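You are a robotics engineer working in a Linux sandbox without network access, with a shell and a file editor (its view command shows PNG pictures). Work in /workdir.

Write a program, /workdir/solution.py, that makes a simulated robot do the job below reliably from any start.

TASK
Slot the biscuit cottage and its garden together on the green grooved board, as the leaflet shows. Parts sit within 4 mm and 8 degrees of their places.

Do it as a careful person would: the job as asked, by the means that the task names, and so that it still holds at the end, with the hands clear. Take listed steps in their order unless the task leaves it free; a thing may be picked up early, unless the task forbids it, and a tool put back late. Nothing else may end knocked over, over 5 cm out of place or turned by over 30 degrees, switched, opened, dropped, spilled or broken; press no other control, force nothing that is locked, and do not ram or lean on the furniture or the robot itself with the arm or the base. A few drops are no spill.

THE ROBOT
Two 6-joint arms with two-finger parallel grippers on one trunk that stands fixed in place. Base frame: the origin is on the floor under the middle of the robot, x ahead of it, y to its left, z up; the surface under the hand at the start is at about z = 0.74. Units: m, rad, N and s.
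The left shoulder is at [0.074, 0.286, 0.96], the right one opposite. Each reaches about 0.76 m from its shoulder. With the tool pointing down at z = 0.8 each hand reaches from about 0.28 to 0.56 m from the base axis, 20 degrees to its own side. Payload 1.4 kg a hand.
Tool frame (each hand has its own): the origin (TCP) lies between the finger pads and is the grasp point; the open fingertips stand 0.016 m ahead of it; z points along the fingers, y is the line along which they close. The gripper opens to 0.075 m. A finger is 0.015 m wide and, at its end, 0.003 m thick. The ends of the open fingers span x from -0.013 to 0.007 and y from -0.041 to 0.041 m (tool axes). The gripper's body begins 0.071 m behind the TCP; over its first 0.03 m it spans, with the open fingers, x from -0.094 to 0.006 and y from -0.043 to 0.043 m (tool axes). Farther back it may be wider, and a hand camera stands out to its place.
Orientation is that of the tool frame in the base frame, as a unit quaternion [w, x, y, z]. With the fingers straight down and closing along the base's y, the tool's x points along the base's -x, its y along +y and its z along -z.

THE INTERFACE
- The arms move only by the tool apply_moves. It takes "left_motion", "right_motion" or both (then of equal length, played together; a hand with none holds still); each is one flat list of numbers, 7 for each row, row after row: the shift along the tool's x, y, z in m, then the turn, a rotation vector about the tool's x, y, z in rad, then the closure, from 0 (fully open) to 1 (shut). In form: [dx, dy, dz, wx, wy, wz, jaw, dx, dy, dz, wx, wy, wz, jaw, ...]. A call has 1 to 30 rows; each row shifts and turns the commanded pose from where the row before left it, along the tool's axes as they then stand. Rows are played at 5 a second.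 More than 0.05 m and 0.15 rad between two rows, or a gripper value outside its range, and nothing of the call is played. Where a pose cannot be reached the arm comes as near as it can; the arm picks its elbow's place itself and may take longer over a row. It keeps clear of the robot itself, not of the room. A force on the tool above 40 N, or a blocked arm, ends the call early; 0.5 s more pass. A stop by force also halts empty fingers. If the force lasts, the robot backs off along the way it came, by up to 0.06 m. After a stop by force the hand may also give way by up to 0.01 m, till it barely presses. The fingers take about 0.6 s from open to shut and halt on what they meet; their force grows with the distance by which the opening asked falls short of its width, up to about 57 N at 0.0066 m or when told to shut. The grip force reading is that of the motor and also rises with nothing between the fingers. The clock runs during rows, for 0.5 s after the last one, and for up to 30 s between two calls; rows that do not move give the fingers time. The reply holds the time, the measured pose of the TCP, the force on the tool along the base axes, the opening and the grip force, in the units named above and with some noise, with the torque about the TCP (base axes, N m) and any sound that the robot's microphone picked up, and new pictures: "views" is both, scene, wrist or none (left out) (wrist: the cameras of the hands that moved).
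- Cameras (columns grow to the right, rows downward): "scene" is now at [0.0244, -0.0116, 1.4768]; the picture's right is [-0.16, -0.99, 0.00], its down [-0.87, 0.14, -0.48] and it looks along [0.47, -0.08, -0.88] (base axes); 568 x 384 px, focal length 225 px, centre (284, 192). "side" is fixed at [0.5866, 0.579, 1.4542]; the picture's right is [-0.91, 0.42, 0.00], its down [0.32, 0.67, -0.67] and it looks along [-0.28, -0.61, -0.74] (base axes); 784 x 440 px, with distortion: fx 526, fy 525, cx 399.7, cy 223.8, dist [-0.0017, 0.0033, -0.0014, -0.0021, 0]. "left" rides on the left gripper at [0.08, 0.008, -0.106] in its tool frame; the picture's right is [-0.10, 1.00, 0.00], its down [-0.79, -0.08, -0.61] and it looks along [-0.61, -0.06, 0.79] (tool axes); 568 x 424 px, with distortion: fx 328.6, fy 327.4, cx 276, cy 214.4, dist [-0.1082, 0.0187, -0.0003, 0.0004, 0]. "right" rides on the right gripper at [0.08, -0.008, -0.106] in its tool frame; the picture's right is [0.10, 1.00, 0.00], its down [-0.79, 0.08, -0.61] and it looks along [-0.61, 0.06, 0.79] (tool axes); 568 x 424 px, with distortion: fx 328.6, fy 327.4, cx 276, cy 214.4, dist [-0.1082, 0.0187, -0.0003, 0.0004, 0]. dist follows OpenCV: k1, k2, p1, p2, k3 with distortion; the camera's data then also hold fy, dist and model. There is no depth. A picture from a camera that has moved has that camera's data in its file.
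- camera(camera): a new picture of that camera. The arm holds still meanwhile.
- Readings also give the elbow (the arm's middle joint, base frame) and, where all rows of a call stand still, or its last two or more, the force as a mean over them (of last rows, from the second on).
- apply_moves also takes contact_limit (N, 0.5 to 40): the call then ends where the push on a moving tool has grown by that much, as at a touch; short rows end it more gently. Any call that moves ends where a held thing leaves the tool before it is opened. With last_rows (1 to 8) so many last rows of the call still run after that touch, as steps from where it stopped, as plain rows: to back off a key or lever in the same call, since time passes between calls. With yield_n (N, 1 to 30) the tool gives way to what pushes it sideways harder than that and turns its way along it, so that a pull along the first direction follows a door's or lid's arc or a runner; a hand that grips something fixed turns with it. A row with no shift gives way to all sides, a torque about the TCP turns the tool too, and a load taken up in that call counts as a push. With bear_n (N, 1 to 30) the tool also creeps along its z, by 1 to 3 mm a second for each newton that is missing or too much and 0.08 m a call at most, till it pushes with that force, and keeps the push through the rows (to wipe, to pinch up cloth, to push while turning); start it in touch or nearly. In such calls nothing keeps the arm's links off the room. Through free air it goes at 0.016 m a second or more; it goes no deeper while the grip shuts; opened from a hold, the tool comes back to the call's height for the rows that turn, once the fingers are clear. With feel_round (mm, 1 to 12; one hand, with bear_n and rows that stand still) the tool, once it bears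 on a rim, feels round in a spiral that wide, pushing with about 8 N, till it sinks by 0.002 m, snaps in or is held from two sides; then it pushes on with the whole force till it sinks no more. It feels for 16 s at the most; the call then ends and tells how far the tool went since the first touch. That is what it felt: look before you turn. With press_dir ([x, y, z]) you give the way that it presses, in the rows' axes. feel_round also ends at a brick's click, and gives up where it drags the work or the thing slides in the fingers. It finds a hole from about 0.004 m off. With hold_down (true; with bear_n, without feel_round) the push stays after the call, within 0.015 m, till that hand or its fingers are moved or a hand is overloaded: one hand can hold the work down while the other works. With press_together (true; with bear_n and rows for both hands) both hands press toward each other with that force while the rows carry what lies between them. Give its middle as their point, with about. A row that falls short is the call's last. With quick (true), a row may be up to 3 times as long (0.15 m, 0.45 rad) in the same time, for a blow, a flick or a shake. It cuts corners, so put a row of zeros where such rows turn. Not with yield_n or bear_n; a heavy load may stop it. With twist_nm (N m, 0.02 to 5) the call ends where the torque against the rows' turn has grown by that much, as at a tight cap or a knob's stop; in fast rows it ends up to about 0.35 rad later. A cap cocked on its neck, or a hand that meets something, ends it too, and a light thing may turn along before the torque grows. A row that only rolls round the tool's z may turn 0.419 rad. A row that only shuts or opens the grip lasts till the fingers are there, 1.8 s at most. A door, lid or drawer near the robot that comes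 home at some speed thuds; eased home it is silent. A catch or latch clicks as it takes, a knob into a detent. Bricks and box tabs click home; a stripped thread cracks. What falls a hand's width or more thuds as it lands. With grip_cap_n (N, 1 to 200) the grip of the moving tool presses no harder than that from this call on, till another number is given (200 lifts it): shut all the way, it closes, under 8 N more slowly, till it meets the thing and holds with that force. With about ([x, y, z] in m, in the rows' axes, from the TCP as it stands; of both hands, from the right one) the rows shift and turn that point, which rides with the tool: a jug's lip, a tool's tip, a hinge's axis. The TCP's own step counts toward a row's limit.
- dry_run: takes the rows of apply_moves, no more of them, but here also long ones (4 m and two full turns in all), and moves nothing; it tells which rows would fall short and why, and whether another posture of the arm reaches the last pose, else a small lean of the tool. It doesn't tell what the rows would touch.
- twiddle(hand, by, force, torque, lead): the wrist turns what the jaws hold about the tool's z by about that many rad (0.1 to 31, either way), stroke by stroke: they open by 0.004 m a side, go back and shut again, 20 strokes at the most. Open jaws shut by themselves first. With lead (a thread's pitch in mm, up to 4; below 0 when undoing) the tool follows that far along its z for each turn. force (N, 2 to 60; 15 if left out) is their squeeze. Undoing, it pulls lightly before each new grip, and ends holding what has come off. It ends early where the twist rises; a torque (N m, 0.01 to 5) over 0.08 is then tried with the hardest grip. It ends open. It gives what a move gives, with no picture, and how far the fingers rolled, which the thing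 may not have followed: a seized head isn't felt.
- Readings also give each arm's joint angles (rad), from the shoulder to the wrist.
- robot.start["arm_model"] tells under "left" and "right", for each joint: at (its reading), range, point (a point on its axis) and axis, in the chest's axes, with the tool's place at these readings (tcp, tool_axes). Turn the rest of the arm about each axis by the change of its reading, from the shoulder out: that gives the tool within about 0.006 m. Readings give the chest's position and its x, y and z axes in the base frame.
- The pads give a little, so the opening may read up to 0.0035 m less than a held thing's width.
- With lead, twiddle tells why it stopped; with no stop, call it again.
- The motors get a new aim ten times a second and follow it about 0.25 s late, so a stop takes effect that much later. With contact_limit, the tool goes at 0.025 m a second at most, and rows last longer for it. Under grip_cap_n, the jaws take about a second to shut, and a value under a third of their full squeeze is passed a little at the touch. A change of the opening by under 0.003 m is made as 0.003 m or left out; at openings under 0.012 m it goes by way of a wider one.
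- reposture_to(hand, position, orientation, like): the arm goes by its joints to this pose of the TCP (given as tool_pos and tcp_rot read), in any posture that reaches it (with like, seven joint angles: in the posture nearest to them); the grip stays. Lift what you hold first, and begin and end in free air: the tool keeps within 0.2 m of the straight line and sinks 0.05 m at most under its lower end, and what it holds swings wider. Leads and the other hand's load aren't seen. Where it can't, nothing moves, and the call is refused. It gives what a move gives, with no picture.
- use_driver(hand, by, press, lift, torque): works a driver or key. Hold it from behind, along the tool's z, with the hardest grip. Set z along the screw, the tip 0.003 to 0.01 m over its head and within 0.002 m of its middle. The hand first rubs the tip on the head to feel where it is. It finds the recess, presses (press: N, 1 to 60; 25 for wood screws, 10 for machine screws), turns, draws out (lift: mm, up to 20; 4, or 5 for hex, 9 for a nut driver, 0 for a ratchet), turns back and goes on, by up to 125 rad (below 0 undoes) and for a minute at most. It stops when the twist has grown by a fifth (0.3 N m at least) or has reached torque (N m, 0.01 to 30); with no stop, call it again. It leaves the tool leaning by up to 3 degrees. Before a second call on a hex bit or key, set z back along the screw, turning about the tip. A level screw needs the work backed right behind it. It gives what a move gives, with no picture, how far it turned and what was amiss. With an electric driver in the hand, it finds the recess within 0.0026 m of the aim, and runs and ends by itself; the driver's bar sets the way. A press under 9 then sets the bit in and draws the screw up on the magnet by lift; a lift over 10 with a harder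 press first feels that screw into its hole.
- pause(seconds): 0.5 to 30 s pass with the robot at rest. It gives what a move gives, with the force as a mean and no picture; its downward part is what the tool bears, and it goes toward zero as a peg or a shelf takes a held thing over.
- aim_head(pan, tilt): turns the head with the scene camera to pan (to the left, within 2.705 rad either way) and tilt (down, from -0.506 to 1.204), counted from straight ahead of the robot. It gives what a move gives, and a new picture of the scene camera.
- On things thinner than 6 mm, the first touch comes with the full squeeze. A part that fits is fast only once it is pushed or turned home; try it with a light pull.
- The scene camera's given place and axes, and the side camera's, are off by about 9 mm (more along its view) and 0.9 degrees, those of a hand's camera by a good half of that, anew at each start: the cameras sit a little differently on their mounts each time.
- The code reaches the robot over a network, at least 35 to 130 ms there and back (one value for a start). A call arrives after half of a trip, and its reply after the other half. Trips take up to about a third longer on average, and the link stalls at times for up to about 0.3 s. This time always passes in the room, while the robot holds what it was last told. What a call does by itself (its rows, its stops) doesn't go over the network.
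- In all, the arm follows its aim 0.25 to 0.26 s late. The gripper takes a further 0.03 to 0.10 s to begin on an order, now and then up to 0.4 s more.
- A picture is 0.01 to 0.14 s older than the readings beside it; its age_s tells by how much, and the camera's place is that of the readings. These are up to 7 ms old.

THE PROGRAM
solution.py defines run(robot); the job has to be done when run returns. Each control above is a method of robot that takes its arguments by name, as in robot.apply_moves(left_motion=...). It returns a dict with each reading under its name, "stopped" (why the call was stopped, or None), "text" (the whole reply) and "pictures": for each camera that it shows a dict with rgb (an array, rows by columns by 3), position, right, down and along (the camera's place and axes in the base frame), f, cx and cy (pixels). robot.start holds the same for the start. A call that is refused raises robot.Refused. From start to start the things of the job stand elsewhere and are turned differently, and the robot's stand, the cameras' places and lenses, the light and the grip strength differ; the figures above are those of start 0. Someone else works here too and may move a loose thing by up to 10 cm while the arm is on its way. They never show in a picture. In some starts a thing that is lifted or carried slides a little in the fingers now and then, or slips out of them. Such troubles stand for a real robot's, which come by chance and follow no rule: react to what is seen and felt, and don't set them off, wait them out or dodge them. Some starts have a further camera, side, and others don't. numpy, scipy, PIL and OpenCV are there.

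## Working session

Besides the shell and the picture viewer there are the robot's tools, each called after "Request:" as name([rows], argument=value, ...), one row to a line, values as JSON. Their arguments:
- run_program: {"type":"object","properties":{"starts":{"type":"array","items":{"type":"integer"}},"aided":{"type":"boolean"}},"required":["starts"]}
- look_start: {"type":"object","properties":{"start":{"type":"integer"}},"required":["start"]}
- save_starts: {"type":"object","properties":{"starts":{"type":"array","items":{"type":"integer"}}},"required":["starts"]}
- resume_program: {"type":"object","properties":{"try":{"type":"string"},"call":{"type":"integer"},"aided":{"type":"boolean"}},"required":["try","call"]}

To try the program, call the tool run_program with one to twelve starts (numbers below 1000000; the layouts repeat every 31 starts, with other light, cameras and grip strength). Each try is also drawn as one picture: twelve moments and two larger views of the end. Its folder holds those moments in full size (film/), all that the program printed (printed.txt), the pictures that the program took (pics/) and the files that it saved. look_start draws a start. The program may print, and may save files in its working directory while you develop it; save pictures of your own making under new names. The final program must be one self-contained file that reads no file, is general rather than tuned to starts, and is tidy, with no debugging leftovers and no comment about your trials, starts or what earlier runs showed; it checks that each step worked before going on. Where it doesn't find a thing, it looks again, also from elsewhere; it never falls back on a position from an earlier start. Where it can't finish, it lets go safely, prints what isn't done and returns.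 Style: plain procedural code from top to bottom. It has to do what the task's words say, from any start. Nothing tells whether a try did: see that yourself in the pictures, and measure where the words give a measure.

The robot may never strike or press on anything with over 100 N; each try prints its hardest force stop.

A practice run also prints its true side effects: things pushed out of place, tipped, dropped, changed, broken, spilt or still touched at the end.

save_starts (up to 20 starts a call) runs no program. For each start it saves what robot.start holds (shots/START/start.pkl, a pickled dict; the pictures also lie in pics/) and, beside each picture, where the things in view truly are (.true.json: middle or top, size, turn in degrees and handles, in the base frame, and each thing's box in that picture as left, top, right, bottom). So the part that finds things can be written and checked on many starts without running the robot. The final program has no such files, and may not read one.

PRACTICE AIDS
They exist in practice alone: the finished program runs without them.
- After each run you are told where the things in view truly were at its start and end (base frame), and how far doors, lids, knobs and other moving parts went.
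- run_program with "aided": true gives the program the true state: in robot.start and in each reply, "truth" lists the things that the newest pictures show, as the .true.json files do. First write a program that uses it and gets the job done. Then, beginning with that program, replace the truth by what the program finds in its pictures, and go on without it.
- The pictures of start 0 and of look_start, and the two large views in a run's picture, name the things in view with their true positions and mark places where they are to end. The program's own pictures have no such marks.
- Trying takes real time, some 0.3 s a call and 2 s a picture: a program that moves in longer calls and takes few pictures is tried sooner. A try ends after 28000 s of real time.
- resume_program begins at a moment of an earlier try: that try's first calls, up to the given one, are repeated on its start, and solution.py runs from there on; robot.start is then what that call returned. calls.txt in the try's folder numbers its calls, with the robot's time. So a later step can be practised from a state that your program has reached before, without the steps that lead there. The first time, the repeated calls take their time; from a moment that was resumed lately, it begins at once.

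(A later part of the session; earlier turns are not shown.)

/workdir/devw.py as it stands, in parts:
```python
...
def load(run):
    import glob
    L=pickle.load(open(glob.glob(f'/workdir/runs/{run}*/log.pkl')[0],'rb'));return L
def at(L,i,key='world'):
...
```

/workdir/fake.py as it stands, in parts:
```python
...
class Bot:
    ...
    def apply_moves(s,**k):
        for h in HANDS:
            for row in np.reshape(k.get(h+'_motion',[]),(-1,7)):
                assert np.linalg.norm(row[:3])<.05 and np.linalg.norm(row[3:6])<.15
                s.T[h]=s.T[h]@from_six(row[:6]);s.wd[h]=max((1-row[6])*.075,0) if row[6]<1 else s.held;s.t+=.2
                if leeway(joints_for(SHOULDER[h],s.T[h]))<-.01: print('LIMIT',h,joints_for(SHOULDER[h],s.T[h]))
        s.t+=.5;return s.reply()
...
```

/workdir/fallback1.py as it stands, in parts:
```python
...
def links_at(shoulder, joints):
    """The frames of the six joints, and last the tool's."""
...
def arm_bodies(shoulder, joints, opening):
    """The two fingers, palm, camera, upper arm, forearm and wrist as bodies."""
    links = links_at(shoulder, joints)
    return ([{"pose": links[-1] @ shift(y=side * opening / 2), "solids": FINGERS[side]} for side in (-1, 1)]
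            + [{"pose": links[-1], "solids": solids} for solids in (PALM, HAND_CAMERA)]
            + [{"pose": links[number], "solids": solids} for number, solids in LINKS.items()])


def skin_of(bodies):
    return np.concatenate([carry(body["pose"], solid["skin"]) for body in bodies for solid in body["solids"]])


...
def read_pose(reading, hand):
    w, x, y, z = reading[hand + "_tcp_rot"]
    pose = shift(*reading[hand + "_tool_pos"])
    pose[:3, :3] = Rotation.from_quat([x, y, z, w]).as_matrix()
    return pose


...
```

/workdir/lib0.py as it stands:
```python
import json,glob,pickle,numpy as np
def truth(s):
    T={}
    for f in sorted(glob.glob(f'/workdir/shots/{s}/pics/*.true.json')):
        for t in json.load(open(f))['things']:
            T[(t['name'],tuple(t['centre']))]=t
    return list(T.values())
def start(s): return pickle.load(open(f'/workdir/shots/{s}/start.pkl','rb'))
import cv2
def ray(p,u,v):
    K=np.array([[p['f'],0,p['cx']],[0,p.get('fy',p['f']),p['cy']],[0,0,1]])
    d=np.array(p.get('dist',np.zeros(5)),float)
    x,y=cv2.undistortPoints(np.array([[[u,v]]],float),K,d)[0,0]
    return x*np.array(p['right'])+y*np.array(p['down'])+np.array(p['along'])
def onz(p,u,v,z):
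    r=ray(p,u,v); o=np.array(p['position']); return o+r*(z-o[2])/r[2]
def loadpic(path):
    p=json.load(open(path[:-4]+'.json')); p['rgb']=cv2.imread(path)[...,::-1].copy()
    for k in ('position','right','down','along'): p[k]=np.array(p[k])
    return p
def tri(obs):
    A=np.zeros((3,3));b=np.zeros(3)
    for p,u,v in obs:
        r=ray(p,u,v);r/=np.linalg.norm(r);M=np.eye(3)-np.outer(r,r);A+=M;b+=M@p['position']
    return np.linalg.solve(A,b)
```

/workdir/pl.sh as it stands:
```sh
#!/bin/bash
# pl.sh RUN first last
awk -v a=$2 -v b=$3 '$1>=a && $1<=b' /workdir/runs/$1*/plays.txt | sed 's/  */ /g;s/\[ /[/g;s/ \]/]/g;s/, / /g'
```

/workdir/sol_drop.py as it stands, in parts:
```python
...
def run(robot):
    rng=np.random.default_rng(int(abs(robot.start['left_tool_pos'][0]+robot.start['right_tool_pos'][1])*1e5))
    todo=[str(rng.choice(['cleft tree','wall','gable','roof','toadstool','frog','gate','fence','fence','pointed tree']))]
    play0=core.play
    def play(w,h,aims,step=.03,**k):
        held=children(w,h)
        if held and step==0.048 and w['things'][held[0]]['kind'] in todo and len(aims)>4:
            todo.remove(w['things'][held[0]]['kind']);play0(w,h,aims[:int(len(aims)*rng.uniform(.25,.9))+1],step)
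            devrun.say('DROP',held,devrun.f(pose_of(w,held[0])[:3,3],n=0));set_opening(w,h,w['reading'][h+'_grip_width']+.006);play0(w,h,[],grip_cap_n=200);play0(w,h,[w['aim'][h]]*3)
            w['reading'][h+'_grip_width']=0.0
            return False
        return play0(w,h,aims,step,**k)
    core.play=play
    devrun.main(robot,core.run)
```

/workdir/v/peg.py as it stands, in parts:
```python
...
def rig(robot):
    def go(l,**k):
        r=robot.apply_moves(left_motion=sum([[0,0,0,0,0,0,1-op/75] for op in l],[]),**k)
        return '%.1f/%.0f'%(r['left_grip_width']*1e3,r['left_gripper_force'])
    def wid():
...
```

```bash
cd /workdir && bash pl.sh 053_start109 276 287; bash pl.sh 053_start109 358 362;  bash pl.sh 053_start109 436 440; sed -n '280,292p' runs/053_start109/calls.txt; grep -n "lower\|line " runs/053_start109/dev.txt | head -14 | cut -c1-330
```

```text
276 l t 462.1 pos [474.9 29.4 912.3] lead [0.3 -1.1 0.2] [-0. -0.5 0.2] dq [-3. 3. -3. -2. 8. -5.] q [-0.83 0.81 1.17 0.84 0.95 -0.39] F [-0.8 -0.5 0.1] 60.3 6.6
277 l t 463.2 pos [475.6 29.9 908.7] lead [-0.2 -1.3 -1.7] [0.3 -0.3 -0.] dq [-4. 6. -0. -5. 9. -1.] q [-0.83 0.81 1.18 0.83 0.95 -0.39] F [-1.8 2.3 -0.5] 60.3 7.5
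278 l t 464.4 pos [475.7 28.8 903.8] lead [-0.9 -0.4 -2.5] [0.5 -0.3 -0.1] dq [-4. 3. 10. -12. 10. 2.] q [-0.83 0.82 1.18 0.82 0.95 -0.39] F [-0.7 0.0 0.0] 60.3 7.2
279 l t 465.6 pos [475. 29.8 898.3] lead [-1. -0.7 -2.5] [0.6 -0.3 -0.3] dq [-5. 2. 11. -14. 9. 6.] q [-0.83 0.82 1.2 0.8 0.95 -0.39] F [-0.2 0.4 0.2] 60.3 7.4
280 l t 466.7 pos [473.7 28.7 892.6] lead [0.2 0.2 -2.4] [0.7 -0.3 -0.2] dq [-2. 4. 8. -14. 10. 8.] q [-0.84 0.83 1.22 0.78 0.95 -0.39] F [-2.8 4.8 1.3] 60.3 7.2
281 l t 467.9 pos [475.6 30. 888.1] lead [-0.6 -0.3 -3.4] [0.8 -0.2 -0.2] dq [-4. 9. 4. -8. 12. 5.] q [-0.83 0.83 1.23 0.76 0.95 -0.38] F [-0.5 -0.4 0.7] 60.3 7.2
282 l t 469.0 pos [474.5 29.5 880.6] lead [-0.4 -0.6 -1.5] [0.5 -0.4 -0.1] dq [-4. 4. 3. -7. 11. 1.] q [-0.84 0.85 1.24 0.75 0.95 -0.38] F [0.4 -2.0 0.0] 60.3 6.7
283 l t 470.2 pos [474.6 29.8 874.6] lead [-0.3 -1.2 -0.8] [0.3 -0.3 -0.1] dq [-4. 5. -1. -4. 9. 0.] q [-0.84 0.85 1.25 0.72 0.95 -0.38] F [0.9 -0.2 0.7] 60.3 7.0
284 l t 471.4 pos [474.9 28.8 870.8] lead [-0.6 -0.8 -2.5] [0.3 -0.2 0.] dq [-4. 7. 0. -4. 7. -3.] q [-0.84 0.86 1.26 0.7 0.95 -0.38] F [0.3 0.4 1.0] 60.3 6.9
285 l t 472.5 pos [475.3 29.1 869.4] lead [-1.3 -0.7 -6.5] [0.3 -0.1 0.] dq [-4. 13. 6. -11. 6. -5.] q [-0.84 0.86 1.26 0.7 0.95 -0.38] F [0.9 -0.4 -0.1] 60.3 7.2
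286 l t 473.7 pos [475.3 29.1 869.4] lead [-2. -0.7 -12.] [0.3 0.1 0.] dq [-5. 20. 14. -22. 4. -8.] q [-0.84 0.86 1.26 0.7 0.95 -0.38] F [0.0 1.0 0.4] 60.3 7.2
287 l t 479.6 pos [479.6 29.5 866.2] lead [-6.3 -1.1 -8.8] [0.3 -0.4 0.4] dq [-13. 8. 25. -12. 14. -28.] q [-0.83 0.87 1.25 0.69 0.94 -0.36] F [0.2 0.7 -0.3] 60.3 7.6
360 r t 553.2 pos [323.6 -307.8 1142.7] lead [-0.4 -0.7 1.7] [-0.2 -0.5 -0.1] dq [-1. -6. 2. -5. -2. -3.] q [-0.05 -0.56 1.82 0.93 0.05 -0.06] F [1.0 -0.6 2.0] 74.8 0.1
361 l t 555.8 pos [483.6 31.4 939.2] lead [-9.8 -2.4 -14.7] [0.1 -0.3 0.3] dq [-20. 1. 56. -31. 16. -36.] q [-0.83 0.72 1.26 0.69 0.97 -0.25] F [-0.1 -0.7 -0.1] 60.3 7.1
438 r t 623.9 pos [323.7 -308.1 1142.3] lead [-0.7 -0.8 2.] [-0.6 -0.2 0.2] dq [0. -2. -6. 4. -3. -10.] q [-0.06 -0.57 1.82 0.93 0.05 -0.05] F [-0.4 0.7 0.9] 74.8 0.1
439 l t 626.5 pos [484. 30.2 940.3] lead [-10.6 -1.8 -15.7] [0.6 -0.3 0.3] dq [-22. 4. 59. -29. 21. -34.] q [-0.83 0.71 1.26 0.69 0.96 -0.26] F [-1.3 1.7 -0.6] 60.3 7.3
280 466.7 s apply_moves
281 467.9 s apply_moves
282 469.0 s apply_moves
283 470.2 s apply_moves
284 471.4 s apply_moves
285 472.5 s apply_moves
286 473.7 s apply_moves
287 479.6 s apply_moves
288 480.8 s apply_moves
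289 481.8 s apply_moves
290 482.9 s apply_moves
291 483.9 s apply_moves
292 484.8 s apply_moves
87: 156   line True 20.2/2.1/1 10.1/5.5/-5 11.2/1.6/-7 11.8/1.1/-8 16.2/0.8/-5
88: 163   lower True 16.2/0.8/-5 16.0/3.3/0 11.8/0.5/2 7.5/0.6/3 5.3/1.3/6 -0.5/1.2/6
113: 208   line True 22.5/3.1/3 14.8/0.6/2
114: 212   lower True 14.8/0.6/2 10.4/0.6/3 4.7/0.7/3 0.1/0.4/4
144: 254   line True 22.8/4.4/2 16.3/1.2/3 14.4/1.2/3 13.4/1.2/2 13.4/1.2/3 11.9/1.4/2 13.1/1.2/2 11.7/0.7/1
145: 259   lower True 11.7/0.7/1 9.1/0.7/4 3.5/0.9/4 -0.3/0.8/5
159: 282   line True -0.5/5.2/0 22.4/1.9/-4 20.3/1.6/0 17.9/0.7/3 16.1/1.0/3 13.4/0.9/1
160: 285   lower False 13.4/0.9/1 9.3/0.9/3 7.1/0.6/6 6.7/0.5/11
173: 310   line True 7.1/1.2/0 23.5/1.4/-4 17.8/1.4/-1 18.3/0.7/1 18.3/1.9/3 13.9/0.9/1 13.7/0.7/2
174: 313   lower True 13.7/0.7/2 10.6/1.1/4 4.0/0.2/3 -0.3/0.6/4
201: 350   line True 76.9/2.5/-7 77.3/1.1/-5 78.1/1.5/-3 73.5/1.0/-7 75.8/0.3/-7
202: 373   lower True 75.8/0.3/-7 75.3/1.1/-2 70.4/0.5/-2 67.4/0.3/1 62.5/1.2/2 55.7/1.0/0 51.1/0.7/1 46.6/0.7/2 41.1/0.8/2 34.7/1.4/1 24.2/1.3/-4 23.7/1.3/1 17.3/1.0/1 12.4/1.0/1 8.5/1.4/3 3.6/1.5/3 2.0/2.6/7 1.9/3.2/11
228: 420   line True 70.6/3.0/1 65.7/2.5/-0 64.2/0.7/-0
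229: 439   lower True 64.2/0.7/-0 59.9/1.4/1 55.0/2.3/1 50.0/0.5/2 43.2/1.9/0 40.3/1.1/3 35.5/0.3/4 29.6/1.3/3 24.0/0.8/3 16.6/0.9/1 10.4/0.5/1 7.1/0.8/3 2.6/0.5/4 2.3/0.9/8 1.8/2.5/12
```

```bash
cd /workdir && cat > solution.py <<'EOF'
import sys; sys.path.insert(0,'/workdir')
import numpy as np
from core import *
def run(robot):
    r=robot.start
    T=read_pose(r,'left');R=T[:3,:3]
    def row(v,jaw=1.0): return [*(R.T@np.array(v)*1e-3),0,0,0,jaw]
    def short(t): return '\n'.join(l for l in t.split('\n') if not l.startswith(('left_','right_','chest','head','t:')))
    print(r['left_tool_pos'],r['right_tool_pos'],r['left_joint angles'],r['right_joint angles'])
    for v in ([0,0,-5],[0,0,-10],[0,0,-20],[-10,0,0],[0,-10,0],[0,10,0]):
        print(v,robot.dry_run(left_motion=row(v))['text'][:400])
    for i in range(3):
        r=robot.apply_moves(left_motion=row([0,0,-5.5])+row([0,0,0]));print(r['left_tool_pos'],r['stopped'],short(r['text']))
    r=robot.apply_moves(left_motion=row([0,0,16.5])+row([0,0,0]));print(r['left_tool_pos'],r['stopped'],short(r['text']))
    r=robot.apply_moves(left_motion=row([0,0,30])+row([0,0,30])+row([0,0,0]));print(r['left_tool_pos'],r['left_tcp_rot'],r['t'])
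    p=np.array(r['left_tool_pos'])+(0,0,.01);print('ask',p)
    r=robot.reposture_to(hand='left',position=p.tolist(),orientation=list(r['left_tcp_rot']),like=list(r['left_joint angles']));print(r['left_tool_pos'],r['left_tcp_rot'],r['t'],r['left_grip_width'],r['left_gripper_force'],short(r['text']))
    r=robot.apply_moves(left_motion=row([0,0,0]));print(r['left_tool_pos'],r['left_tcp_rot'],r['t'])
EOF
```

```text
(no output)
```

Request:
resume_program(try="053_start109", call=284)

```text
start 109: the program ran to its end; ended at 478 s after 13 calls; force stops 0; side effects: cot gable1 is still touched; picture: runs/054_start109/film.png
truly, at the start (base frame, m): grooved board middle [0.472, 0.006, 0.747], turned -89.0 degrees; wall biscuit middle [0.545, 0.26, 0.778], turned -84.0 degrees; wall biscuit middle [0.503, 0.256, 0.778], turned -84.0 degrees; gable biscuit middle [0.629, 0.269, 0.807], turned -84.0 degrees; gable biscuit middle [0.587, 0.265, 0.807], turned -84.0 degrees; cleft tree biscuit middle [0.555, -0.314, 0.784], turned -89.0 degrees; pointed tree biscuit middle [0.599, -0.222, 0.793], turned -89.0 degrees; frog biscuit middle [0.554, -0.222, 0.775], turned -89.0 degrees; toadstool biscuit middle [0.51, -0.315, 0.772], turned -89.0 degrees; fence biscuit middle [0.465, -0.316, 0.767], turned -89.0 degrees; fence biscuit middle [0.464, -0.224, 0.767], turned -89.0 degrees; fence biscuit middle [0.42, -0.316, 0.767], turned -89.0 degrees; fence biscuit middle [0.419, -0.224, 0.767], turned -89.0 degrees; gate biscuit middle [0.509, -0.223, 0.771], turned -89.0 degrees; roof biscuit middle [0.416, 0.259, 0.744], turned -89.0 degrees; roof biscuit middle [0.318, 0.256, 0.744], turned -87.0 degrees
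truly, at the end (base frame, m): grooved board middle [0.472, 0.007, 0.747], turned -89.0 degrees; wall biscuit middle [0.505, 0.088, 0.775], turned -179.0 degrees; wall biscuit middle [0.506, 0.016, 0.775], turned -179.0 degrees; gable biscuit middle [0.471, 0.052, 0.893], turned -89.0 degrees; gable biscuit middle [0.541, 0.053, 0.804], turned -89.0 degrees; cleft tree biscuit middle [0.529, -0.075, 0.781], turned -89.0 degrees; pointed tree biscuit middle [0.529, -0.074, 0.79], turned 1.0 degrees; frog biscuit middle [0.554, -0.222, 0.775], turned -89.0 degrees; toadstool biscuit middle [0.51, -0.315, 0.772], turned -89.0 degrees; fence biscuit middle [0.465, -0.316, 0.767], turned -89.0 degrees; fence biscuit middle [0.464, -0.224, 0.767], turned -89.0 degrees; fence biscuit middle [0.42, -0.316, 0.767], turned -89.0 degrees; fence biscuit middle [0.419, -0.225, 0.767], turned -89.0 degrees; gate biscuit middle [0.509, -0.223, 0.771], turned -89.0 degrees; roof biscuit middle [0.416, 0.259, 0.744], turned -89.0 degrees; roof biscuit middle [0.318, 0.256, 0.744], turned -87.0 degrees
[0.4748, 0.0287, 0.871] [0.3876, -0.1142, 0.9345] [0.836, 0.855, 0.0, 1.257, 0.709, 2.524, 0.384] [0.044, 0.529, 0.0, 2.203, -0.278, 0.166, 1.33]
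[0, 0, -5] left hand would fall short: row 1 (row 1: the arm would meet the other arm; short by 0.004 m and 0.0 rad; no clear posture reaches the last pose from here; it does with the tool turned by [-0.175, 0.122, -0.157] rad about the base axes)
[0, 0, -10] left hand would fall short: row 1 (row 1: the arm would meet the other arm; short by 0.009 m and 0.0 rad; no clear posture reaches the last pose from here; it does with the tool turned by [-0.175, 0.122, -0.157] rad about the base axes)
[0, 0, -20] left hand would fall short: row 1 (row 1: the arm would meet the other arm; short by 0.018 m and 0.0 rad; no clear posture reaches the last pose from here; it does with the tool turned by [-0.175, 0.122, -0.157] rad about the base axes)
[-10, 0, 0] every row is in reach
[0, -10, 0] left hand would fall short: row 1 (row 1: the arm would meet the other arm; short by 0.006 m and 0.0 rad; no clear posture reaches the last pose from here; it does with the tool turned by [-0.175, 0.122, -0.157] rad about the base axes)
[0, 10, 0] every row is in reach
[0.4745, 0.0279, 0.8694] None left hand out of reach, approached as far as the arm can: row 1 (row 1: the arm would meet the other arm; short by 0.004 m and 0.0 rad)
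left joints allow a turn about the tool's z of: [0.0, -1.571]
[0.475, 0.0285, 0.8693] None left hand out of reach, approached as far as the arm can: row 1 (row 1: the arm would meet the other arm; short by 0.006 m and 0.0 rad)
left joints allow a turn about the tool's z of: [0.0, -1.571]
[0.475, 0.0285, 0.8693] None left hand out of reach, approached as far as the arm can: row 1 (row 1: the arm would meet the other arm; short by 0.005 m and 0.0 rad)
left joints allow a turn about the tool's z of: [0.0, -1.571]
[0.4738, 0.0293, 0.8751] None left joints allow a turn about the tool's z of: [0.349, -1.571]
[0.4746, 0.029, 0.9374] [0.37, 0.129, 0.872, 0.294] 476.1
ask [0.4746 0.029  0.9474]
[0.4744, 0.0294, 0.9439] [0.368, 0.13, 0.873, 0.294] 476.9 0.0603 7.0 
[0.4744, 0.0293, 0.944] [0.368, 0.13, 0.873, 0.294] 477.6
```

```bash
cd /workdir && cat src/d_arm.py && sed -n 1,110p src/i_look.py
```

```text
# ---------------------------------------------------------------- the arms' geometry

SHOULDER = {"left": shift(0.06, 0.3, 0.96), "right": shift(0.06, -0.3, 0.96)}
UPPER, FORE, KINK, WRIST, HAND, CRANK, OUTSET = 0.264, 0.2522, 0.2402, 0.074, 0.1663, 0.044, 0.02
JOINT_AXES = (2, 1, 1, 1, 2, 2)
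JOINT_LOW = np.array([-2.5, -1.536, 0.45, -1.536, -1.536, -2.059])
JOINT_HIGH = np.array([2.5, 2.059, 3.054, 1.536, 1.536, 2.059])
DOWN = turn(y=np.pi)
FULL_OPENING, FINGERTIP = 0.075, 0.015


def box_corners(xs, ys, zs):
    return [(x, y, z) for x in xs for y in ys for z in zs]


def finger(side):
    """One finger, from its inner face outward; each section is (z, x of its back, thickness)."""
    sections = [[(x, side * y, z) for x in (back, 6) for y in (0, thickness)]
                for z, back, thickness in ((15, -7, 3), (-15, -33, 9), (-37, -57, 18), (-53, -96, 28), (-72, -96, 28))]
    return [lump(sections[0] + sections[1], "finger", 3), lump(sections[1] + sections[2], "finger", 6),
            lump(sections[2] + sections[3] + sections[4], "finger", 10)]


FINGERS = {side: finger(side) for side in (-1, 1)}
PALM = [lump(box_corners((-96, 6), (-45, 45), (-100, -62)), "finger", 12),
        lump([(x, y, z) for x, y in ellipse(-44, 0, 33, 33, 8) for z in (-100, -205)], "finger", 16)]
HAND_CAMERA = [lump([(x, y, z) for x, z in ellipse(87, -115, 16, 16, 8) for y in (-19, 19)], "finger", 8),
               lump(box_corners((-10, 75), (-12, 12), (-122, -108)), "finger", 12)]
LINKS = {1: [lump(box_corners((-34, 34), (-34, 34), (20, 230)), "finger", 40)],
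         2: [lump(box_corners((-42, 60), (-40, 40), (-42, 96)), "finger", 34),
             lump(box_corners((60, 245), (-34, 34), (24, 96)), "finger", 34)],
         3: [lump(box_corners((-35, 110), (-36, 36), (-40, 75)), "finger", 24)]}


def joints_for(shoulder, tool):
    """The six joint angles (elbow up) for this tool pose; a pose out of reach gives a straight elbow."""
    x_axis, z_axis = tool[:3, 0], tool[:3, 2]
    wrist = tool[:3, 3] - CRANK * x_axis - HAND * z_axis - shoulder[:3, 3]
    pan = np.arctan2(wrist[1], wrist[0])
    outward, aside = np.array([np.cos(pan), np.sin(pan), 0]), np.array([-np.sin(pan), np.cos(pan), 0])
    pitch = np.arctan2(-z_axis[2], z_axis @ outward)
    out = np.hypot(wrist[0], wrist[1]) - OUTSET - WRIST * np.cos(pitch)
    up = wrist[2] + WRIST * np.sin(pitch)
    span = np.hypot(out, up)
    lift = np.arctan2(out, up) - np.arccos(min((UPPER ** 2 + span ** 2 - FORE ** 2) / (2 * UPPER * span), 1))
    elbow = KINK + np.arccos(np.clip((span ** 2 - UPPER ** 2 - FORE ** 2) / (2 * UPPER * FORE), -1, 1))
    x_unrolled = -np.sin(pitch) * outward - (0, 0, np.cos(pitch))
    y_unrolled = z_axis[[1, 2, 0]] * x_unrolled[[2, 0, 1]] - z_axis[[2, 0, 1]] * x_unrolled[[1, 2, 0]]
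    roll = np.arctan2(y_unrolled @ x_axis, x_unrolled @ x_axis)
    yaw = np.arcsin(np.clip(z_axis @ aside, -1, 1))
    return np.array([pan, lift, elbow, pitch - lift - elbow + np.pi / 2, yaw, roll])


def leeway(joints):
    """How far the joints stay from the ends of their ranges (rad)."""
    return min((joints - JOINT_LOW).min(), (JOINT_HIGH - joints).min())


def links_at(shoulder, joints):
    """The frames of the six joints, and last the tool's."""
    pan, lift, elbow, pitch, yaw, roll = joints
    frames = [shoulder @ turn(z=pan)]
    for step in (shift(x=OUTSET) @ turn(y=lift),
                 shift(z=UPPER) @ turn(y=elbow - np.pi / 2),
                 shift(x=FORE * np.cos(KINK), z=FORE * np.sin(KINK)) @ turn(y=pitch),
                 shift(x=WRIST) @ turn(z=yaw),
                 turn(y=np.pi / 2) @ turn(z=roll),
                 shift(x=CRANK, z=HAND)):
        frames.append(frames[-1] @ step)
    return frames


def arm_bodies(shoulder, joints, opening):
    """The two fingers, palm, camera, upper arm, forearm and wrist as bodies."""
    links = links_at(shoulder, joints)
    return ([{"pose": links[-1] @ shift(y=side * opening / 2), "solids": FINGERS[side]} for side in (-1, 1)]
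            + [{"pose": links[-1], "solids": solids} for solids in (PALM, HAND_CAMERA)]
            + [{"pose": links[number], "solids": solids} for number, solids in LINKS.items()])


def skin_of(bodies):
    return np.concatenate([carry(body["pose"], solid["skin"]) for body in bodies for solid in body["solids"]])


# ---------------------------------------------------------------- looking for things

NUDGED = (on_table(3, 2), on_table(10, 7))
UNSETTLED = (spread(3, 3, 5, 5, 5, 4),)
PROPPED = spread(6, 6, 6, 12, 12, 5)
CELL = 3 * MM
NOWHERE = shift(0.4, 0, 0)
HEAD_SQUARES = [(0.42, -0.32), (0.42, 0), (0.42, 0.32), (0.66, -0.32)], 0.24


def look(world, camera):
    """A new view from this camera."""
    view = make_view(world["robot"].camera(camera=camera)["pictures"][camera])
    view["camera"] = camera + " camera"
    if view["camera"] not in world["things"]:
        put(world, view["camera"], None, None, view["pose"], HEAD_ERROR)
    view["pose"] = pose_of(world, view["camera"])
    return view


def painted(view, bodies, points):
    """The colour, as its difference from the mat's, that the bodies show toward each of these points."""
    eye = view["pose"][:3, 3]
    paint = cast(bodies, eye, unit(points.reshape(-1, 3) - eye))[1].reshape(points.shape[:2])
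    return tones(RGB)[paint, 1:] - tones(RGB[PAINT["mat"]])[1:], paint


def level_grid(middle, half, z):
    line = np.arange(-round(half / CELL), round(half / CELL) + 1) * CELL
    return np.stack(np.meshgrid(middle[0] + line, middle[1] + line, [z], indexing="ij"), -1)[:, :, 0]


def unexplained(world, view, names, grid):
    """The picture's colours on this grid, blank wherever things other than those named account for them."""
    expected, paint = painted(view, occluders(world, view["camera"], names), grid)
    pixels = project(view, grid.reshape(-1, 3)).reshape(*grid.shape[:2], 2)
    seen = sample(view["tones"], pixels)[..., 1:]
    shown = in_picture(view, pixels, 1) & (paint != PAINT["finger"])
    whites = view["tones"][(view["tones"][..., 0] > np.median(view["tones"][..., 0]))
                           & (np.abs(view["tones"][..., 1:]).max(-1) < 0.2)]
    seen = seen - (np.median(whites[:, 1:], axis=0) if len(whites) else 0)
    for number in np.unique(paint):
        colour = (tones(RGB[number]) - tones(RGB[PAINT["mat"]]))[1:]
        share = np.clip(seen @ colour / (colour @ colour + 1e-6), 0, 1.3)
        alike = np.linalg.norm(seen - share[..., None] * colour, axis=-1) < 0.06 + 0.18 * np.linalg.norm(colour)
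        shown &= ~(alike & (cv2.dilate((paint == number).astype(np.uint8), np.ones((5, 5))) > 0))
    return (seen * shown[..., None]).astype(np.float32)


def sightings(world, view, name, rest, middle, half):
    """The likeliest poses of a thing that lies as rest does, near middle; best first, each with its score."""
    names = [name, *children(world, name)]
    bodies = [dict(body, pose=inv(pose_of(world, name)) @ body["pose"]) for body in bodies_of(world, names)]
    skin = carry(rest, skin_of(bodies[name in RACK_GROOVES:]))
    radius, level = np.linalg.norm(skin[:, :2], axis=1).max() + 0.01, TABLE_Z + skin[:, 2].mean()
    patch = level_grid(middle, radius, level)
    seen = unexplained(world, view, names, level_grid(middle, half + radius, level))
    kind = world["things"][name]["kind"]
    found = []
    for heading in np.arange(0, {"gumdrop": 1, "roof": 180}.get(kind, 360), 6 if radius > 0.09 else 10) * DEG:
        pose = shift(*middle[:2], TABLE_Z) @ turn(z=heading) @ rest
        colours, _ = painted(view, [dict(body, pose=pose @ body["pose"]) for body in bodies], patch)
        colours = cv2.GaussianBlur(colours, (0, 0), 0.8)
        mask = cv2.dilate((np.abs(colours).max(-1) > 0.1).astype(np.float32), np.ones((7, 7)))
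        score = 2 * cv2.matchTemplate(seen, colours, cv2.TM_CCORR) / (
            cv2.matchTemplate((seen ** 2).sum(-1), mask, cv2.TM_CCORR) + (colours ** 2).sum() + 1e-6)
        for cell in np.argwhere((score == cv2.dilate(score, np.ones((9, 9)))) & (score > 0.3)):
            found.append((score[tuple(cell)], shift(*(cell - (np.array(score.shape) - 1) / 2) * CELL) @ pose))
    return sorted(found, key=lambda sighting: -sighting[0])


def greenness(world, view, xs, ys):
    """How green the table's plane looks on this grid; masked where it is hidden."""
    grid = np.stack(np.meshgrid(xs, ys, [TABLE_Z], indexing="ij"), -1)[:, :, 0]
    pixels = project(view, grid.reshape(-1, 3)).reshape(*grid.shape[:2], 2)
    hidden = painted(view, occluders(world, view["camera"], []), grid)[1] != PAINT["mat"]
    hidden = cv2.dilate(hidden.astype(np.uint8), np.ones((3, 21))) | ~in_picture(view, pixels, 1)
    return np.ma.array(-sample(view["tones"], pixels)[..., 1], mask=hidden)


def measure_room(world, view):
    """Finds the wall, where the green table ends on the right, and how far to the right the leaflet stands behind the kit."""
    view["pose"], ys = pose_of(world, view["camera"]), np.arange(-0.64, 0.1, MM)
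    green = greenness(world, view, np.arange(0.3, 0.7, 0.01), ys)
    rise = np.median([np.convolve(row, np.hanning(15), "same") for row in np.diff(green).filled(0)], axis=0)
    edge = rise[:np.searchsorted(ys, -0.38)].argmax()
    grey, mint = np.ma.median(green[:, edge - 15:edge - 8]), np.ma.median(green[:, edge + 8:edge + 15])
    mark_room(world)
    behind = greenness(world, view, world["corners"][1, 0] + np.arange(0.08, 0.15, 0.01), ys)
    white = np.convolve((np.abs(behind - grey) < (mint - grey) / 2).filled(False).mean(0), np.ones(16) / 16, "same")
    world["wall"], world["leaflet"] = ys[edge], ys[edge + 20 + (white[edge + 20:] > 0.4).argmax()] - 0.01
    mark_room(world)


def distinct(found, count):
    """The first few of these sightings that differ in place or heading."""
    kept = []
    for score, pose in sorted(found, key=lambda sighting: -sighting[0]):
        if all(np.linalg.norm(pose[:3, 3] - k[:3, 3]) > 0.02 or pose[:3, 0] @ k[:3, 0] < 0.8 for _, k in kept):
            kept.append((score, pose))
    return kept[:count]


def viewpoints(world, hand, point, distances, elevations, count=600):
    """Random reachable joint angles at which the hand's camera has this point in the clear part of its picture."""
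    random, mount = world["random"], world["things"][hand + " camera"]["local"]
    bearing = np.arctan2(*(point - SHOULDER[hand][:3, 3])[1::-1])
    for _ in range(count):
        sight = turn(z=bearing + random.uniform(-1.9, 1.9)) @ turn(y=np.pi / 2 + random.uniform(*elevations) * DEG)
        camera = (shift(*point) @ sight @ shift(z=-random.uniform(*distances)) @ turn(z=random.uniform(-np.pi, np.pi))
```

```bash
cd /workdir && sed -n 110,280p src/i_look.py
```

```text
        camera = (shift(*point) @ sight @ shift(z=-random.uniform(*distances)) @ turn(z=random.uniform(-np.pi, np.pi))
                  @ turn(x=-random.uniform(6, 20) * DEG))
        if strain(world, hand, camera @ inv(mount)) < 0.3:
            yield joints_for(shoulder_of(world, hand), camera @ inv(mount)), camera


def watch(world, hand, names, distances=(0.2, 0.36), elevations=(20, 60), unlike=None):
    """Moves this hand to where its camera sees the most of these things, and otherwise than from the point unlike."""
    if children(world, hand):
        return False
    movers = bodies_of(world, names)
    around = surroundings(world, [], arm_now(world, other(hand)))
    others = bodies_of(world, all_but(world, names)) + arm_now(world, other(hand))
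    shoulder, middle, choices = shoulder_of(world, hand), skin_of(movers).mean(0), []
    for joints, camera in viewpoints(world, hand, middle, distances, elevations, 3000):
        if arm_gap(world, around, hand, joints, FULL_OPENING) > 20 * MM:
            edges = visible_edges(dict(world["lens"][hand], pose=camera), movers,
                                  others + arm_bodies(shoulder, joints, FULL_OPENING)[:3])
            sight = unit(middle - camera[:3, 3])
            score = edges["weight"].sum() / np.sqrt(np.linalg.norm(middle - camera[:3, 3])) if edges else 0
            if world["things"][names[0]]["kind"] in (*HALF_OUTLINES, "roof"):
                score *= 0.3 + abs(sight @ (movers[0]["pose"] @ movers[0]["solids"][0]["frame"])[:3, 2])
            if unlike is not None:
                score *= 0.2 + np.linalg.norm(np.cross(sight, unit(middle - unlike)))
            choices.append((score, joints))
        if len(choices) == 20:
            break
    choices.sort(key=lambda choice: -choice[0])
    return any(score > 0 and travel(world, hand, joints, FULL_OPENING) for score, joints in choices[:10])


def fits(share):
    return share is not None and share >= GOOD_SHARE


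def missing(world, name):
    return pose_of(world, name)[2, 3] < TABLE_Z / 2


def nearest_first(point):
    return HANDS if point[1] > -0.02 else HANDS[::-1]


def confirm(world, view, name):
    """Tracks what a thing stands on and then the thing itself; the share of its edges that match."""
    parent = world["things"][name]["parent"]
    if parent:
        track(world, view, parent, NUDGED)
    return track(world, view, name, UNSETTLED if parent else NUDGED)


def inspect(world, name, looks=1):
    """Takes close looks at a thing from different sides, if need be with each hand; True if so many of them find it."""
    unlike = None
    for hand in nearest_first(pose_of(world, name)[:3, 3]) * looks:
        if looks and watch(world, hand, showing(world, name), (0.2, 0.28), (35, 80), unlike):
            looks -= fits(confirm(world, look(world, hand), name))
            unlike = pose_of(world, hand + " camera")[:3, 3]
    return looks == 0


def lay_down(world, name, pose):
    """Notes a thing as lying free on the table at about this pose."""
    world["things"][name].update(parent=None, local=pose)
    reset_unknowns(world, name, own_axes(world, name, on_table(5, 4)))


def prop_up(world, name):
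    """Lays a part on top of whatever it overlaps, as it would come to rest; False if it lies clear of everything."""
    skin, others = skin_of(bodies_of(world, [name])), skin_of(bodies_of(world, all_but(world, [name])))
    others = others[np.abs(others[:, 2] - TABLE_Z) < 0.02]
    apart, middle = cKDTree(skin[:, :2]).query(others[:, :2])[0], np.r_[skin[:, :2].mean(0), TABLE_Z]
    if apart.min(initial=1) > 8 * MM:
        return False
    planes = ConvexHull(np.r_[others[apart < 2 * MM] - middle, (skin - middle) * (1, 1, 0), [-UP]]).equations
    planes = planes[planes[:, 2] > 0.1]
    heights = -planes[:, 3] / planes[:, 2]
    resting = shift(*middle + UP * heights.min()) @ turn(*np.cross(UP, planes[heights.argmin(), :3])) @ shift(*-middle)
    world["things"][name]["local"] = resting @ pose_of(world, name)
    reset_unknowns(world, name, own_axes(world, name, PROPPED))
    return True


def table_sightings(world, view, name, middles, half):
    """The two likeliest poses of a thing in these squares; the leaflet and the other things on the table are no parts."""
    rest = resting_pose(world["things"][name]["kind"])
    found = [sighting for middle in middles for sighting in sightings(world, view, name, rest, middle, half)]
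    return distinct([(score, pose) for score, pose in found if name in PLATES or is_free(world, pose[:3, 3])], 2)


def outlooks(world, near):
    """Views of the table, each with the middles and half width of the squares that it shows.

    The head's comes first, then the hands', beginning near this point."""
    for hand in HANDS:
        park(world, hand)
    yield look(world, "scene"), *HEAD_SQUARES
    spots = [np.array((x, y, TABLE_Z)) for x in (0.3, 0.5, 0.7) for y in (-0.42, -0.2, 0.02, 0.24)]
    spots = sorted((point for point in spots if is_free(world, point)), key=lambda point: np.linalg.norm(point - near))
    for point in [np.r_[near[:2], TABLE_Z]] * 2 + spots:
        for hand in nearest_first(point):
            around = surroundings(world, [], arm_now(world, other(hand)))
            clear = (joints for joints, _ in viewpoints(world, hand, point, (0.3, 0.38), (55, 90))
                     if arm_gap(world, around, hand, joints, FULL_OPENING) == FAR)
            joints = None if children(world, hand) else next(clear, None)
            if joints is not None and travel(world, hand, joints, FULL_OPENING):
                yield look(world, hand), [point], 0.14
                break


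def seek(world, name):
    """Searches the table for a thing that is not where it was; True once a close look has confirmed it."""
    near = pose_of(world, name)[:3, 3]
    lay_down(world, name, NOWHERE)
    for view, middles, half in outlooks(world, near):
        for _, pose in table_sightings(world, view, name, middles, half):
            lay_down(world, name, pose)
            looks = 2 if name not in PLATES and prop_up(world, name) else 1
            track(world, view, name)
            if inspect(world, name, looks):
                mark_room(world)
                return True
            lay_down(world, name, NOWHERE)
    return False


def calibrate(world, hand):
    """Learns the arm's errors from views of the board in widely differing postures; True if enough of them fit."""
    around = surroundings(world, [], arm_now(world, other(hand)))
    choices = [joints for joints, _ in viewpoints(world, hand, pose_of(world, "board")[:3, 3], (0.22, 0.3), (45, 90))
               if arm_gap(world, around, hand, joints, FULL_OPENING) > 0.035]
    postures, learned = [], 0
    while choices and len(postures) < 5:
        postures.append(max(choices, key=lambda joints: min(np.linalg.norm(joints - p) for p in postures or [PARK[hand]])))
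    for joints in sorted(postures, key=lambda joints: joints[5]):
        if travel(world, hand, joints, FULL_OPENING):
            if not (fits(track(world, look(world, hand), "board")) or seek(world, "board")):
                return False
            learned += 1
    return learned >= 3


def survey(world):
    """Finds the kit from the head, and with the board learns how the arms and their cameras truly stand."""
    put(world, "board", "board", None, NOWHERE, on_table(5, 4))
    for rack in RACK_GROOVES:
        put_rack(world, rack, NOWHERE, on_table(5, 4))
    for kind in ("roof", "gumdrop"):
        for number in (1, 2):
            put(world, f"{kind} {number}", kind, None, NOWHERE, on_table(5, 4))
    mark_room(world)
    for hand in HANDS:
        park(world, hand)
    world["robot"].aim_head(pan=0.0, tilt=1.05)
    view = look(world, "scene")
    for name in children(world, None):
        for _, pose in table_sightings(world, view, name, *HEAD_SQUARES)[:1]:
            lay_down(world, name, pose)
            track(world, view, name)
        if name == PLATES[-1]:
            measure_room(world, view)
    if missing(world, "board") and not seek(world, "board"):
        return False
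    if not all(calibrate(world, hand) and park(world, hand) for hand in HANDS):
        return False
    measure_room(world, view)
    found = all(inspect(world, name) or seek(world, name) for name in children(world, None)[1:])
    mark_room(world)
    return found
```

```bash
cd /workdir && cat devw.py | head -40; cat > v/armd.py <<'EOF'
import sys; sys.path.insert(0,'/workdir')
from core import *
def conv(a,hand):
    a=np.array(a);return a
ql=np.array([-0.836,0.855,1.257,0.709,2.524-np.pi/2,-0.384]);qr=np.array([0.044,0.529,2.203,-0.278,np.pi/2-0.166,1.33])
L=arm_bodies(SHOULDER['left'],ql,.06);R=arm_bodies(SHOULDER['right'],qr,.075)
print(links_at(SHOULDER['left'],ql)[-1][:3,3],links_at(SHOULDER['right'],qr)[-1][:3,3])
N='f1 f2 palm cam upper fore wrist'.split()
print('     ',N)
for n,a in zip(N,L): print(n.ljust(6),[int(1e3*cKDTree(skin_of([a])).query(skin_of([b]))[0].min()) for b in R])
EOF
python3 v/armd.py
```

```text
from core import *
from lib0 import start,truth
import pickle
def kind_of(t): return t['name'].replace(' biscuit','').replace('grooved ','')
def rack_pose(T,rack):
    ks={k for k,*_ in RACK_GROOVES[rack]};P=[t for t in T if kind_of(t) in ks]
    yaw=np.median([t['yaw'] for t in P]);R=turn(z=yaw*DEG)
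    u=[t for t in P if sum(k==kind_of(t) for k,*_ in RACK_GROOVES[rack])==sum(kind_of(q)==kind_of(t) for q in P)]
    c=np.mean([t['centre'] for t in u],0);m=np.mean([(x,y,0) for k,x,y,_ in RACK_GROOVES[rack] if k in map(kind_of,u)],0)*MM
    return shift(*(c-carry(R,m))[:2],TABLE_Z)@R
class Fake:
    def __init__(s,st): s.start=st
def true_world(st,T=None,robot=None,s=(.5,.4)):
    T=T or st['truth'];w=new_world(robot or Fake(st));n=0
    for t in T:
        p=shift(*t['centre'][:2],TABLE_Z)@turn(z=t['yaw']*DEG)
        if kind_of(t)=='board': put(w,'board','board',None,p,on_table(*s))
        if kind_of(t)=='roof': n+=1;put(w,f'roof {n}','roof',None,p,on_table(*s))
    for r in RACK_GROOVES: put_rack(w,r,rack_pose(T,r),on_table(*s))
    return w
def view_of(w,r,c):
    v=make_view(r['pictures'][c]);v['camera']=c+' camera'
    if c not in HANDS and v['camera'] not in w['things']: put(w,v['camera'],None,None,v['pose'],HEAD_ERROR)
    v['pose']=pose_of(w,v['camera']);return v
def show(w,v,names=None,z=2,**k):
    v['pose']=pose_of(w,v['camera']);names=names or all_but(w,[])
    return draw(v,bodies_of(w,names),occluders(w,v['camera'],names),z=z,flip=v['camera'].split()[0] in HANDS,**k)
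def load(run):
    import glob
    L=pickle.load(open(glob.glob(f'/workdir/runs/{run}*/log.pkl')[0],'rb'));return L
def at(L,i,key='world'):
    import copy
    e=L[i];w=copy.deepcopy(e.get(key,e['world']));p=dict(e['pic']);p['rgb']=cv2.imdecode(p['rgb'],1)
    v=make_view(p);v['camera']=e['camera']+' camera';v['pose']=pose_of(w,v['camera'])
    w['lens']={}
    for h in HANDS:
        q=dict(next(x for x in L if x['camera']==h)['pic']);q['rgb']=cv2.imdecode(q['rgb'],1);w['lens'][h]=make_view(q)
    return w,v
[0.47482161 0.02890894 0.87123665] [ 0.38752052 -0.11433935  0.9345973 ]
      ['f1', 'f2', 'palm', 'cam', 'upper', 'fore', 'wrist']
f1     [78, 66, 95, 162, 377, 198, 157]
f2     [139, 108, 168, 225, 390, 250, 228]
palm   [63, 16, 80, 107, 252, 150, 146]
cam    [79, 68, 140, 186, 339, 225, 213]
upper  [335, 333, 380, 353, 381, 372, 404]
fore   [134, 107, 149, 147, 229, 175, 178]
wrist  [49, 1, 29, 83, 218, 110, 104]
```

```bash
cd /workdir && grep -n "gumdrop\|room wall" runs/053_start103/dev.txt | cut -c1-170 | head -30; grep -n -A12 "took False" runs/053_start103/dev.txt | cut -c1-170 | head -8; grep -B9 "took False" runs/053_start103/dev.txt | cut -c1-170; python3 -c "
import json;L=json.load(open('layout.json'));print(L['10'] if isinstance(L,dict) else L[10])"
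```

```text
9:  36   room wall -473.0 leaflet -385.0
14:  43    sight gumdrop 1 [(0.94, 285.0, 33.0), (0.94, 687.0, -428.0)]
15:  43    pic 0 scene gumdrop 1 1.0 rel 1.5 own [-0.8 -0.9 -0. ] [ 0. -0.  0.] 
16:  43    sight gumdrop 2 [(0.94, 687.0, -428.0), (0.35, 192.0, -198.0)]
17:  44    pic 0 scene gumdrop 2 None rel 0.0 own [0. 0. 0.] [0. 0. 0.] 
40:  99   room wall -465.0 leaflet -378.0
55: 116    pic 15 left  gumdrop 1 0.55 rel 1.0 own [-0.1  0.2  0. ] [-0.   0.   7.8] 
58: 123    pic 16 right gumdrop 2 1.0 rel 7.8 own [-5.   4.4  0. ] [-0.  -0.  -0.2] 
65: 123    gumdrop 1 [288.   39.8 740. ] [-0.   0.   7.8]
66: 123    gumdrop 2 [ 682.  -423.6  740. ] [-0.  -0.  -0.2]
385: 781 TAKE gumdrop 1 left edge-35 at [-6.  0. 18.] tilt 0 cost 0.3 to board [-45.  70.] call 426
388: 788    pic 119 left  gumdrop 1 0.85 rel 2.0 own [-0.6  0.7  0. ] [ 0.  -0.   0.1] 
399: 809    pic 120 right gumdrop 1 0.87 rel 1.4 own [ 0.2 -0.1 -0.4] [-0.  -0.1 -0. ] 
401: 810    pic 121 left  gumdrop 1 0.94 rel 0.8 own [ 0.1 -0.2  0.8] [-0.1 -0.6 -0. ] 
406: 818    pic 123 right gumdrop 1 1.0 rel 1.1 own [ 0.6 -0.  -0.1] [-0. -1. -0.] 
409: 822    pic 124 right gumdrop 1 0.81 rel 0.3 own [-0.1 -0.2  0.1] [ 0.1 -0.   0. ] 
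410: 822  set True gumdrop 1 misfit [0.2 0.1] pre -1.3/1.4/-0 call 453 t 747.7
411: 869 FAILED gumdrop
414: 892 END t 786.6 cpu 109 open {'gumdrop': 1, 'gate': 1, 'fence': 4}
415: 892   worst ((np.float64(478.77889463228854), np.float64(0.10176211369868815)), 'gumdrop 2')
416:Not done: 1 x gumdrop not in place.
250: 496  took False 0.0751 0.1 call 268
251- 496 TAKE roof 2 right edge-35 at [-9.  0. 17.] tilt 0 cost 1.6 to board [-10.  36.] call 268
252- 501   travel left True [0.324 0.316 1.147] lead [-0.6 -0.2 -2.7] [-0.4 -0.1  0.4] call 269
253- 504   travel right True [0.315 0.198 0.791] lead [3.8 1.7 3.3] [-0.2  0.2 -0.3] call 270
254- 505    pic 75 right roof 2 0.31 rel 0.0 own [0. 0. 0.] [0. 0. 0.] 
255- 511   travel right True [ 0.32  -0.325  1.153] lead [ 1.7 -1.2 -2.3] [ 0.2 -0.1  0.2] call 272
256- 514   travel left True [0.302 0.312 0.852] lead [ 0.4  0.7 -0. ] [ 0.   0.1 -0.2] call 273
257- 514   watch left True dist 278.0
 476  set True gable 4 misfit [0.5 0.2] pre -0.1/2.1/-0 call 262 t 435.8
 476 TAKE roof 2 right edge-28 at [-7.  0. 17.] tilt 0 cost 0.4 to board [-10.  36.] call 262
 480   travel left True [0.322 0.315 1.148] lead [-0.5 -0.3 -1.8] [0.4 0.3 0.2] call 263
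 483   travel right True [0.311 0.169 0.791] lead [ 2.2 -0.   3.5] [-0.4 -0.1 -0.1] call 264
 484    pic 73 right roof 2 0.3 rel 0.0 own [0. 0. 0.] [0. 0. 0.] 
 492   travel right True [ 0.319 -0.327  1.154] lead [ 2.2  0.5 -0.9] [-0.2  0.5  0.2] call 266
 495   travel left True [0.284 0.276 0.846] lead [ 1.1  0.2 -1.7] [ 0.1  0.1 -0.2] call 267
 495   watch left True dist 269.0
 496    pic 74 left  roof 2 0.46 rel 31.4 own [30.3 -0.8 -0. ] [0.  0.  0.4] 
 496  took False 0.0751 0.1 call 268
 496 TAKE roof 2 right edge-35 at [-9.  0. 17.] tilt 0 cost 1.6 to board [-10.  36.] call 268
 501   travel left True [0.324 0.316 1.147] lead [-0.6 -0.2 -2.7] [-0.4 -0.1  0.4] call 269
 504   travel right True [0.315 0.198 0.791] lead [3.8 1.7 3.3] [-0.2  0.2 -0.3] call 270
 505    pic 75 right roof 2 0.31 rel 0.0 own [0. 0. 0.] [0. 0. 0.] 
 511   travel right True [ 0.32  -0.325  1.153] lead [ 1.7 -1.2 -2.3] [ 0.2 -0.1  0.2] call 272
 514   travel left True [0.302 0.312 0.852] lead [ 0.4  0.7 -0. ] [ 0.   0.1 -0.2] call 273
 514   watch left True dist 278.0
 515    pic 76 left  roof 2 0.88 rel 25.7 own [25.1  0.8 -0. ] [ 0.  -0.  -0.2] 
 515  took False 0.0751 0.0 call 274
{'wall': -0.445, 'leaflet': -0.24799999999999967, 'gum': [[0.299, 0.059], [0.677, -0.388]]}
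```

```bash
cd /workdir && cat > v/s103.py <<'EOF'
import sys; sys.path.insert(0,'/workdir')
from devw import *
L=load('053_start103')
w,v=at(L,0);w2=L[16]['after']
im=cv2.imdecode(L[0]['pic']['rgb'],1)[:,:,::-1]
a=cv2.resize(im[40:260,180:500],None,fx=3,fy=3,interpolation=cv2.INTER_CUBIC)
b=cv2.imdecode(L[16]['pic']['rgb'],1)[::-1,::-1,::-1]
o=np.zeros((660,960+568,3),np.uint8);o[:,:960]=a;o[:424,960:]=b
cv2.imwrite('v/o.png',o)
print(w2['room'].round(3)[3:9]);print(w2['corners'])
EOF
python3 v/s103.py
```

```text
[[[-1.    -2.     0.   ]
  [ 2.    -0.467  2.   ]]

 [[ 0.15   0.322  0.   ]
  [ 2.     1.     0.76 ]]

 [[ 0.474  0.347  0.   ]
  [ 2.     1.     0.9  ]]

 [[ 0.661 -0.378  0.   ]
  [ 2.     1.     0.8  ]]

 [[ 0.673 -0.378  0.   ]
  [ 2.     1.     0.83 ]]

 [[ 0.685 -0.378  0.   ]
  [ 2.     1.     0.86 ]]]
[[ 0.29343247 -0.42097491  0.73999102]
 [ 0.64569005  0.28156869  0.7570002 ]]
```

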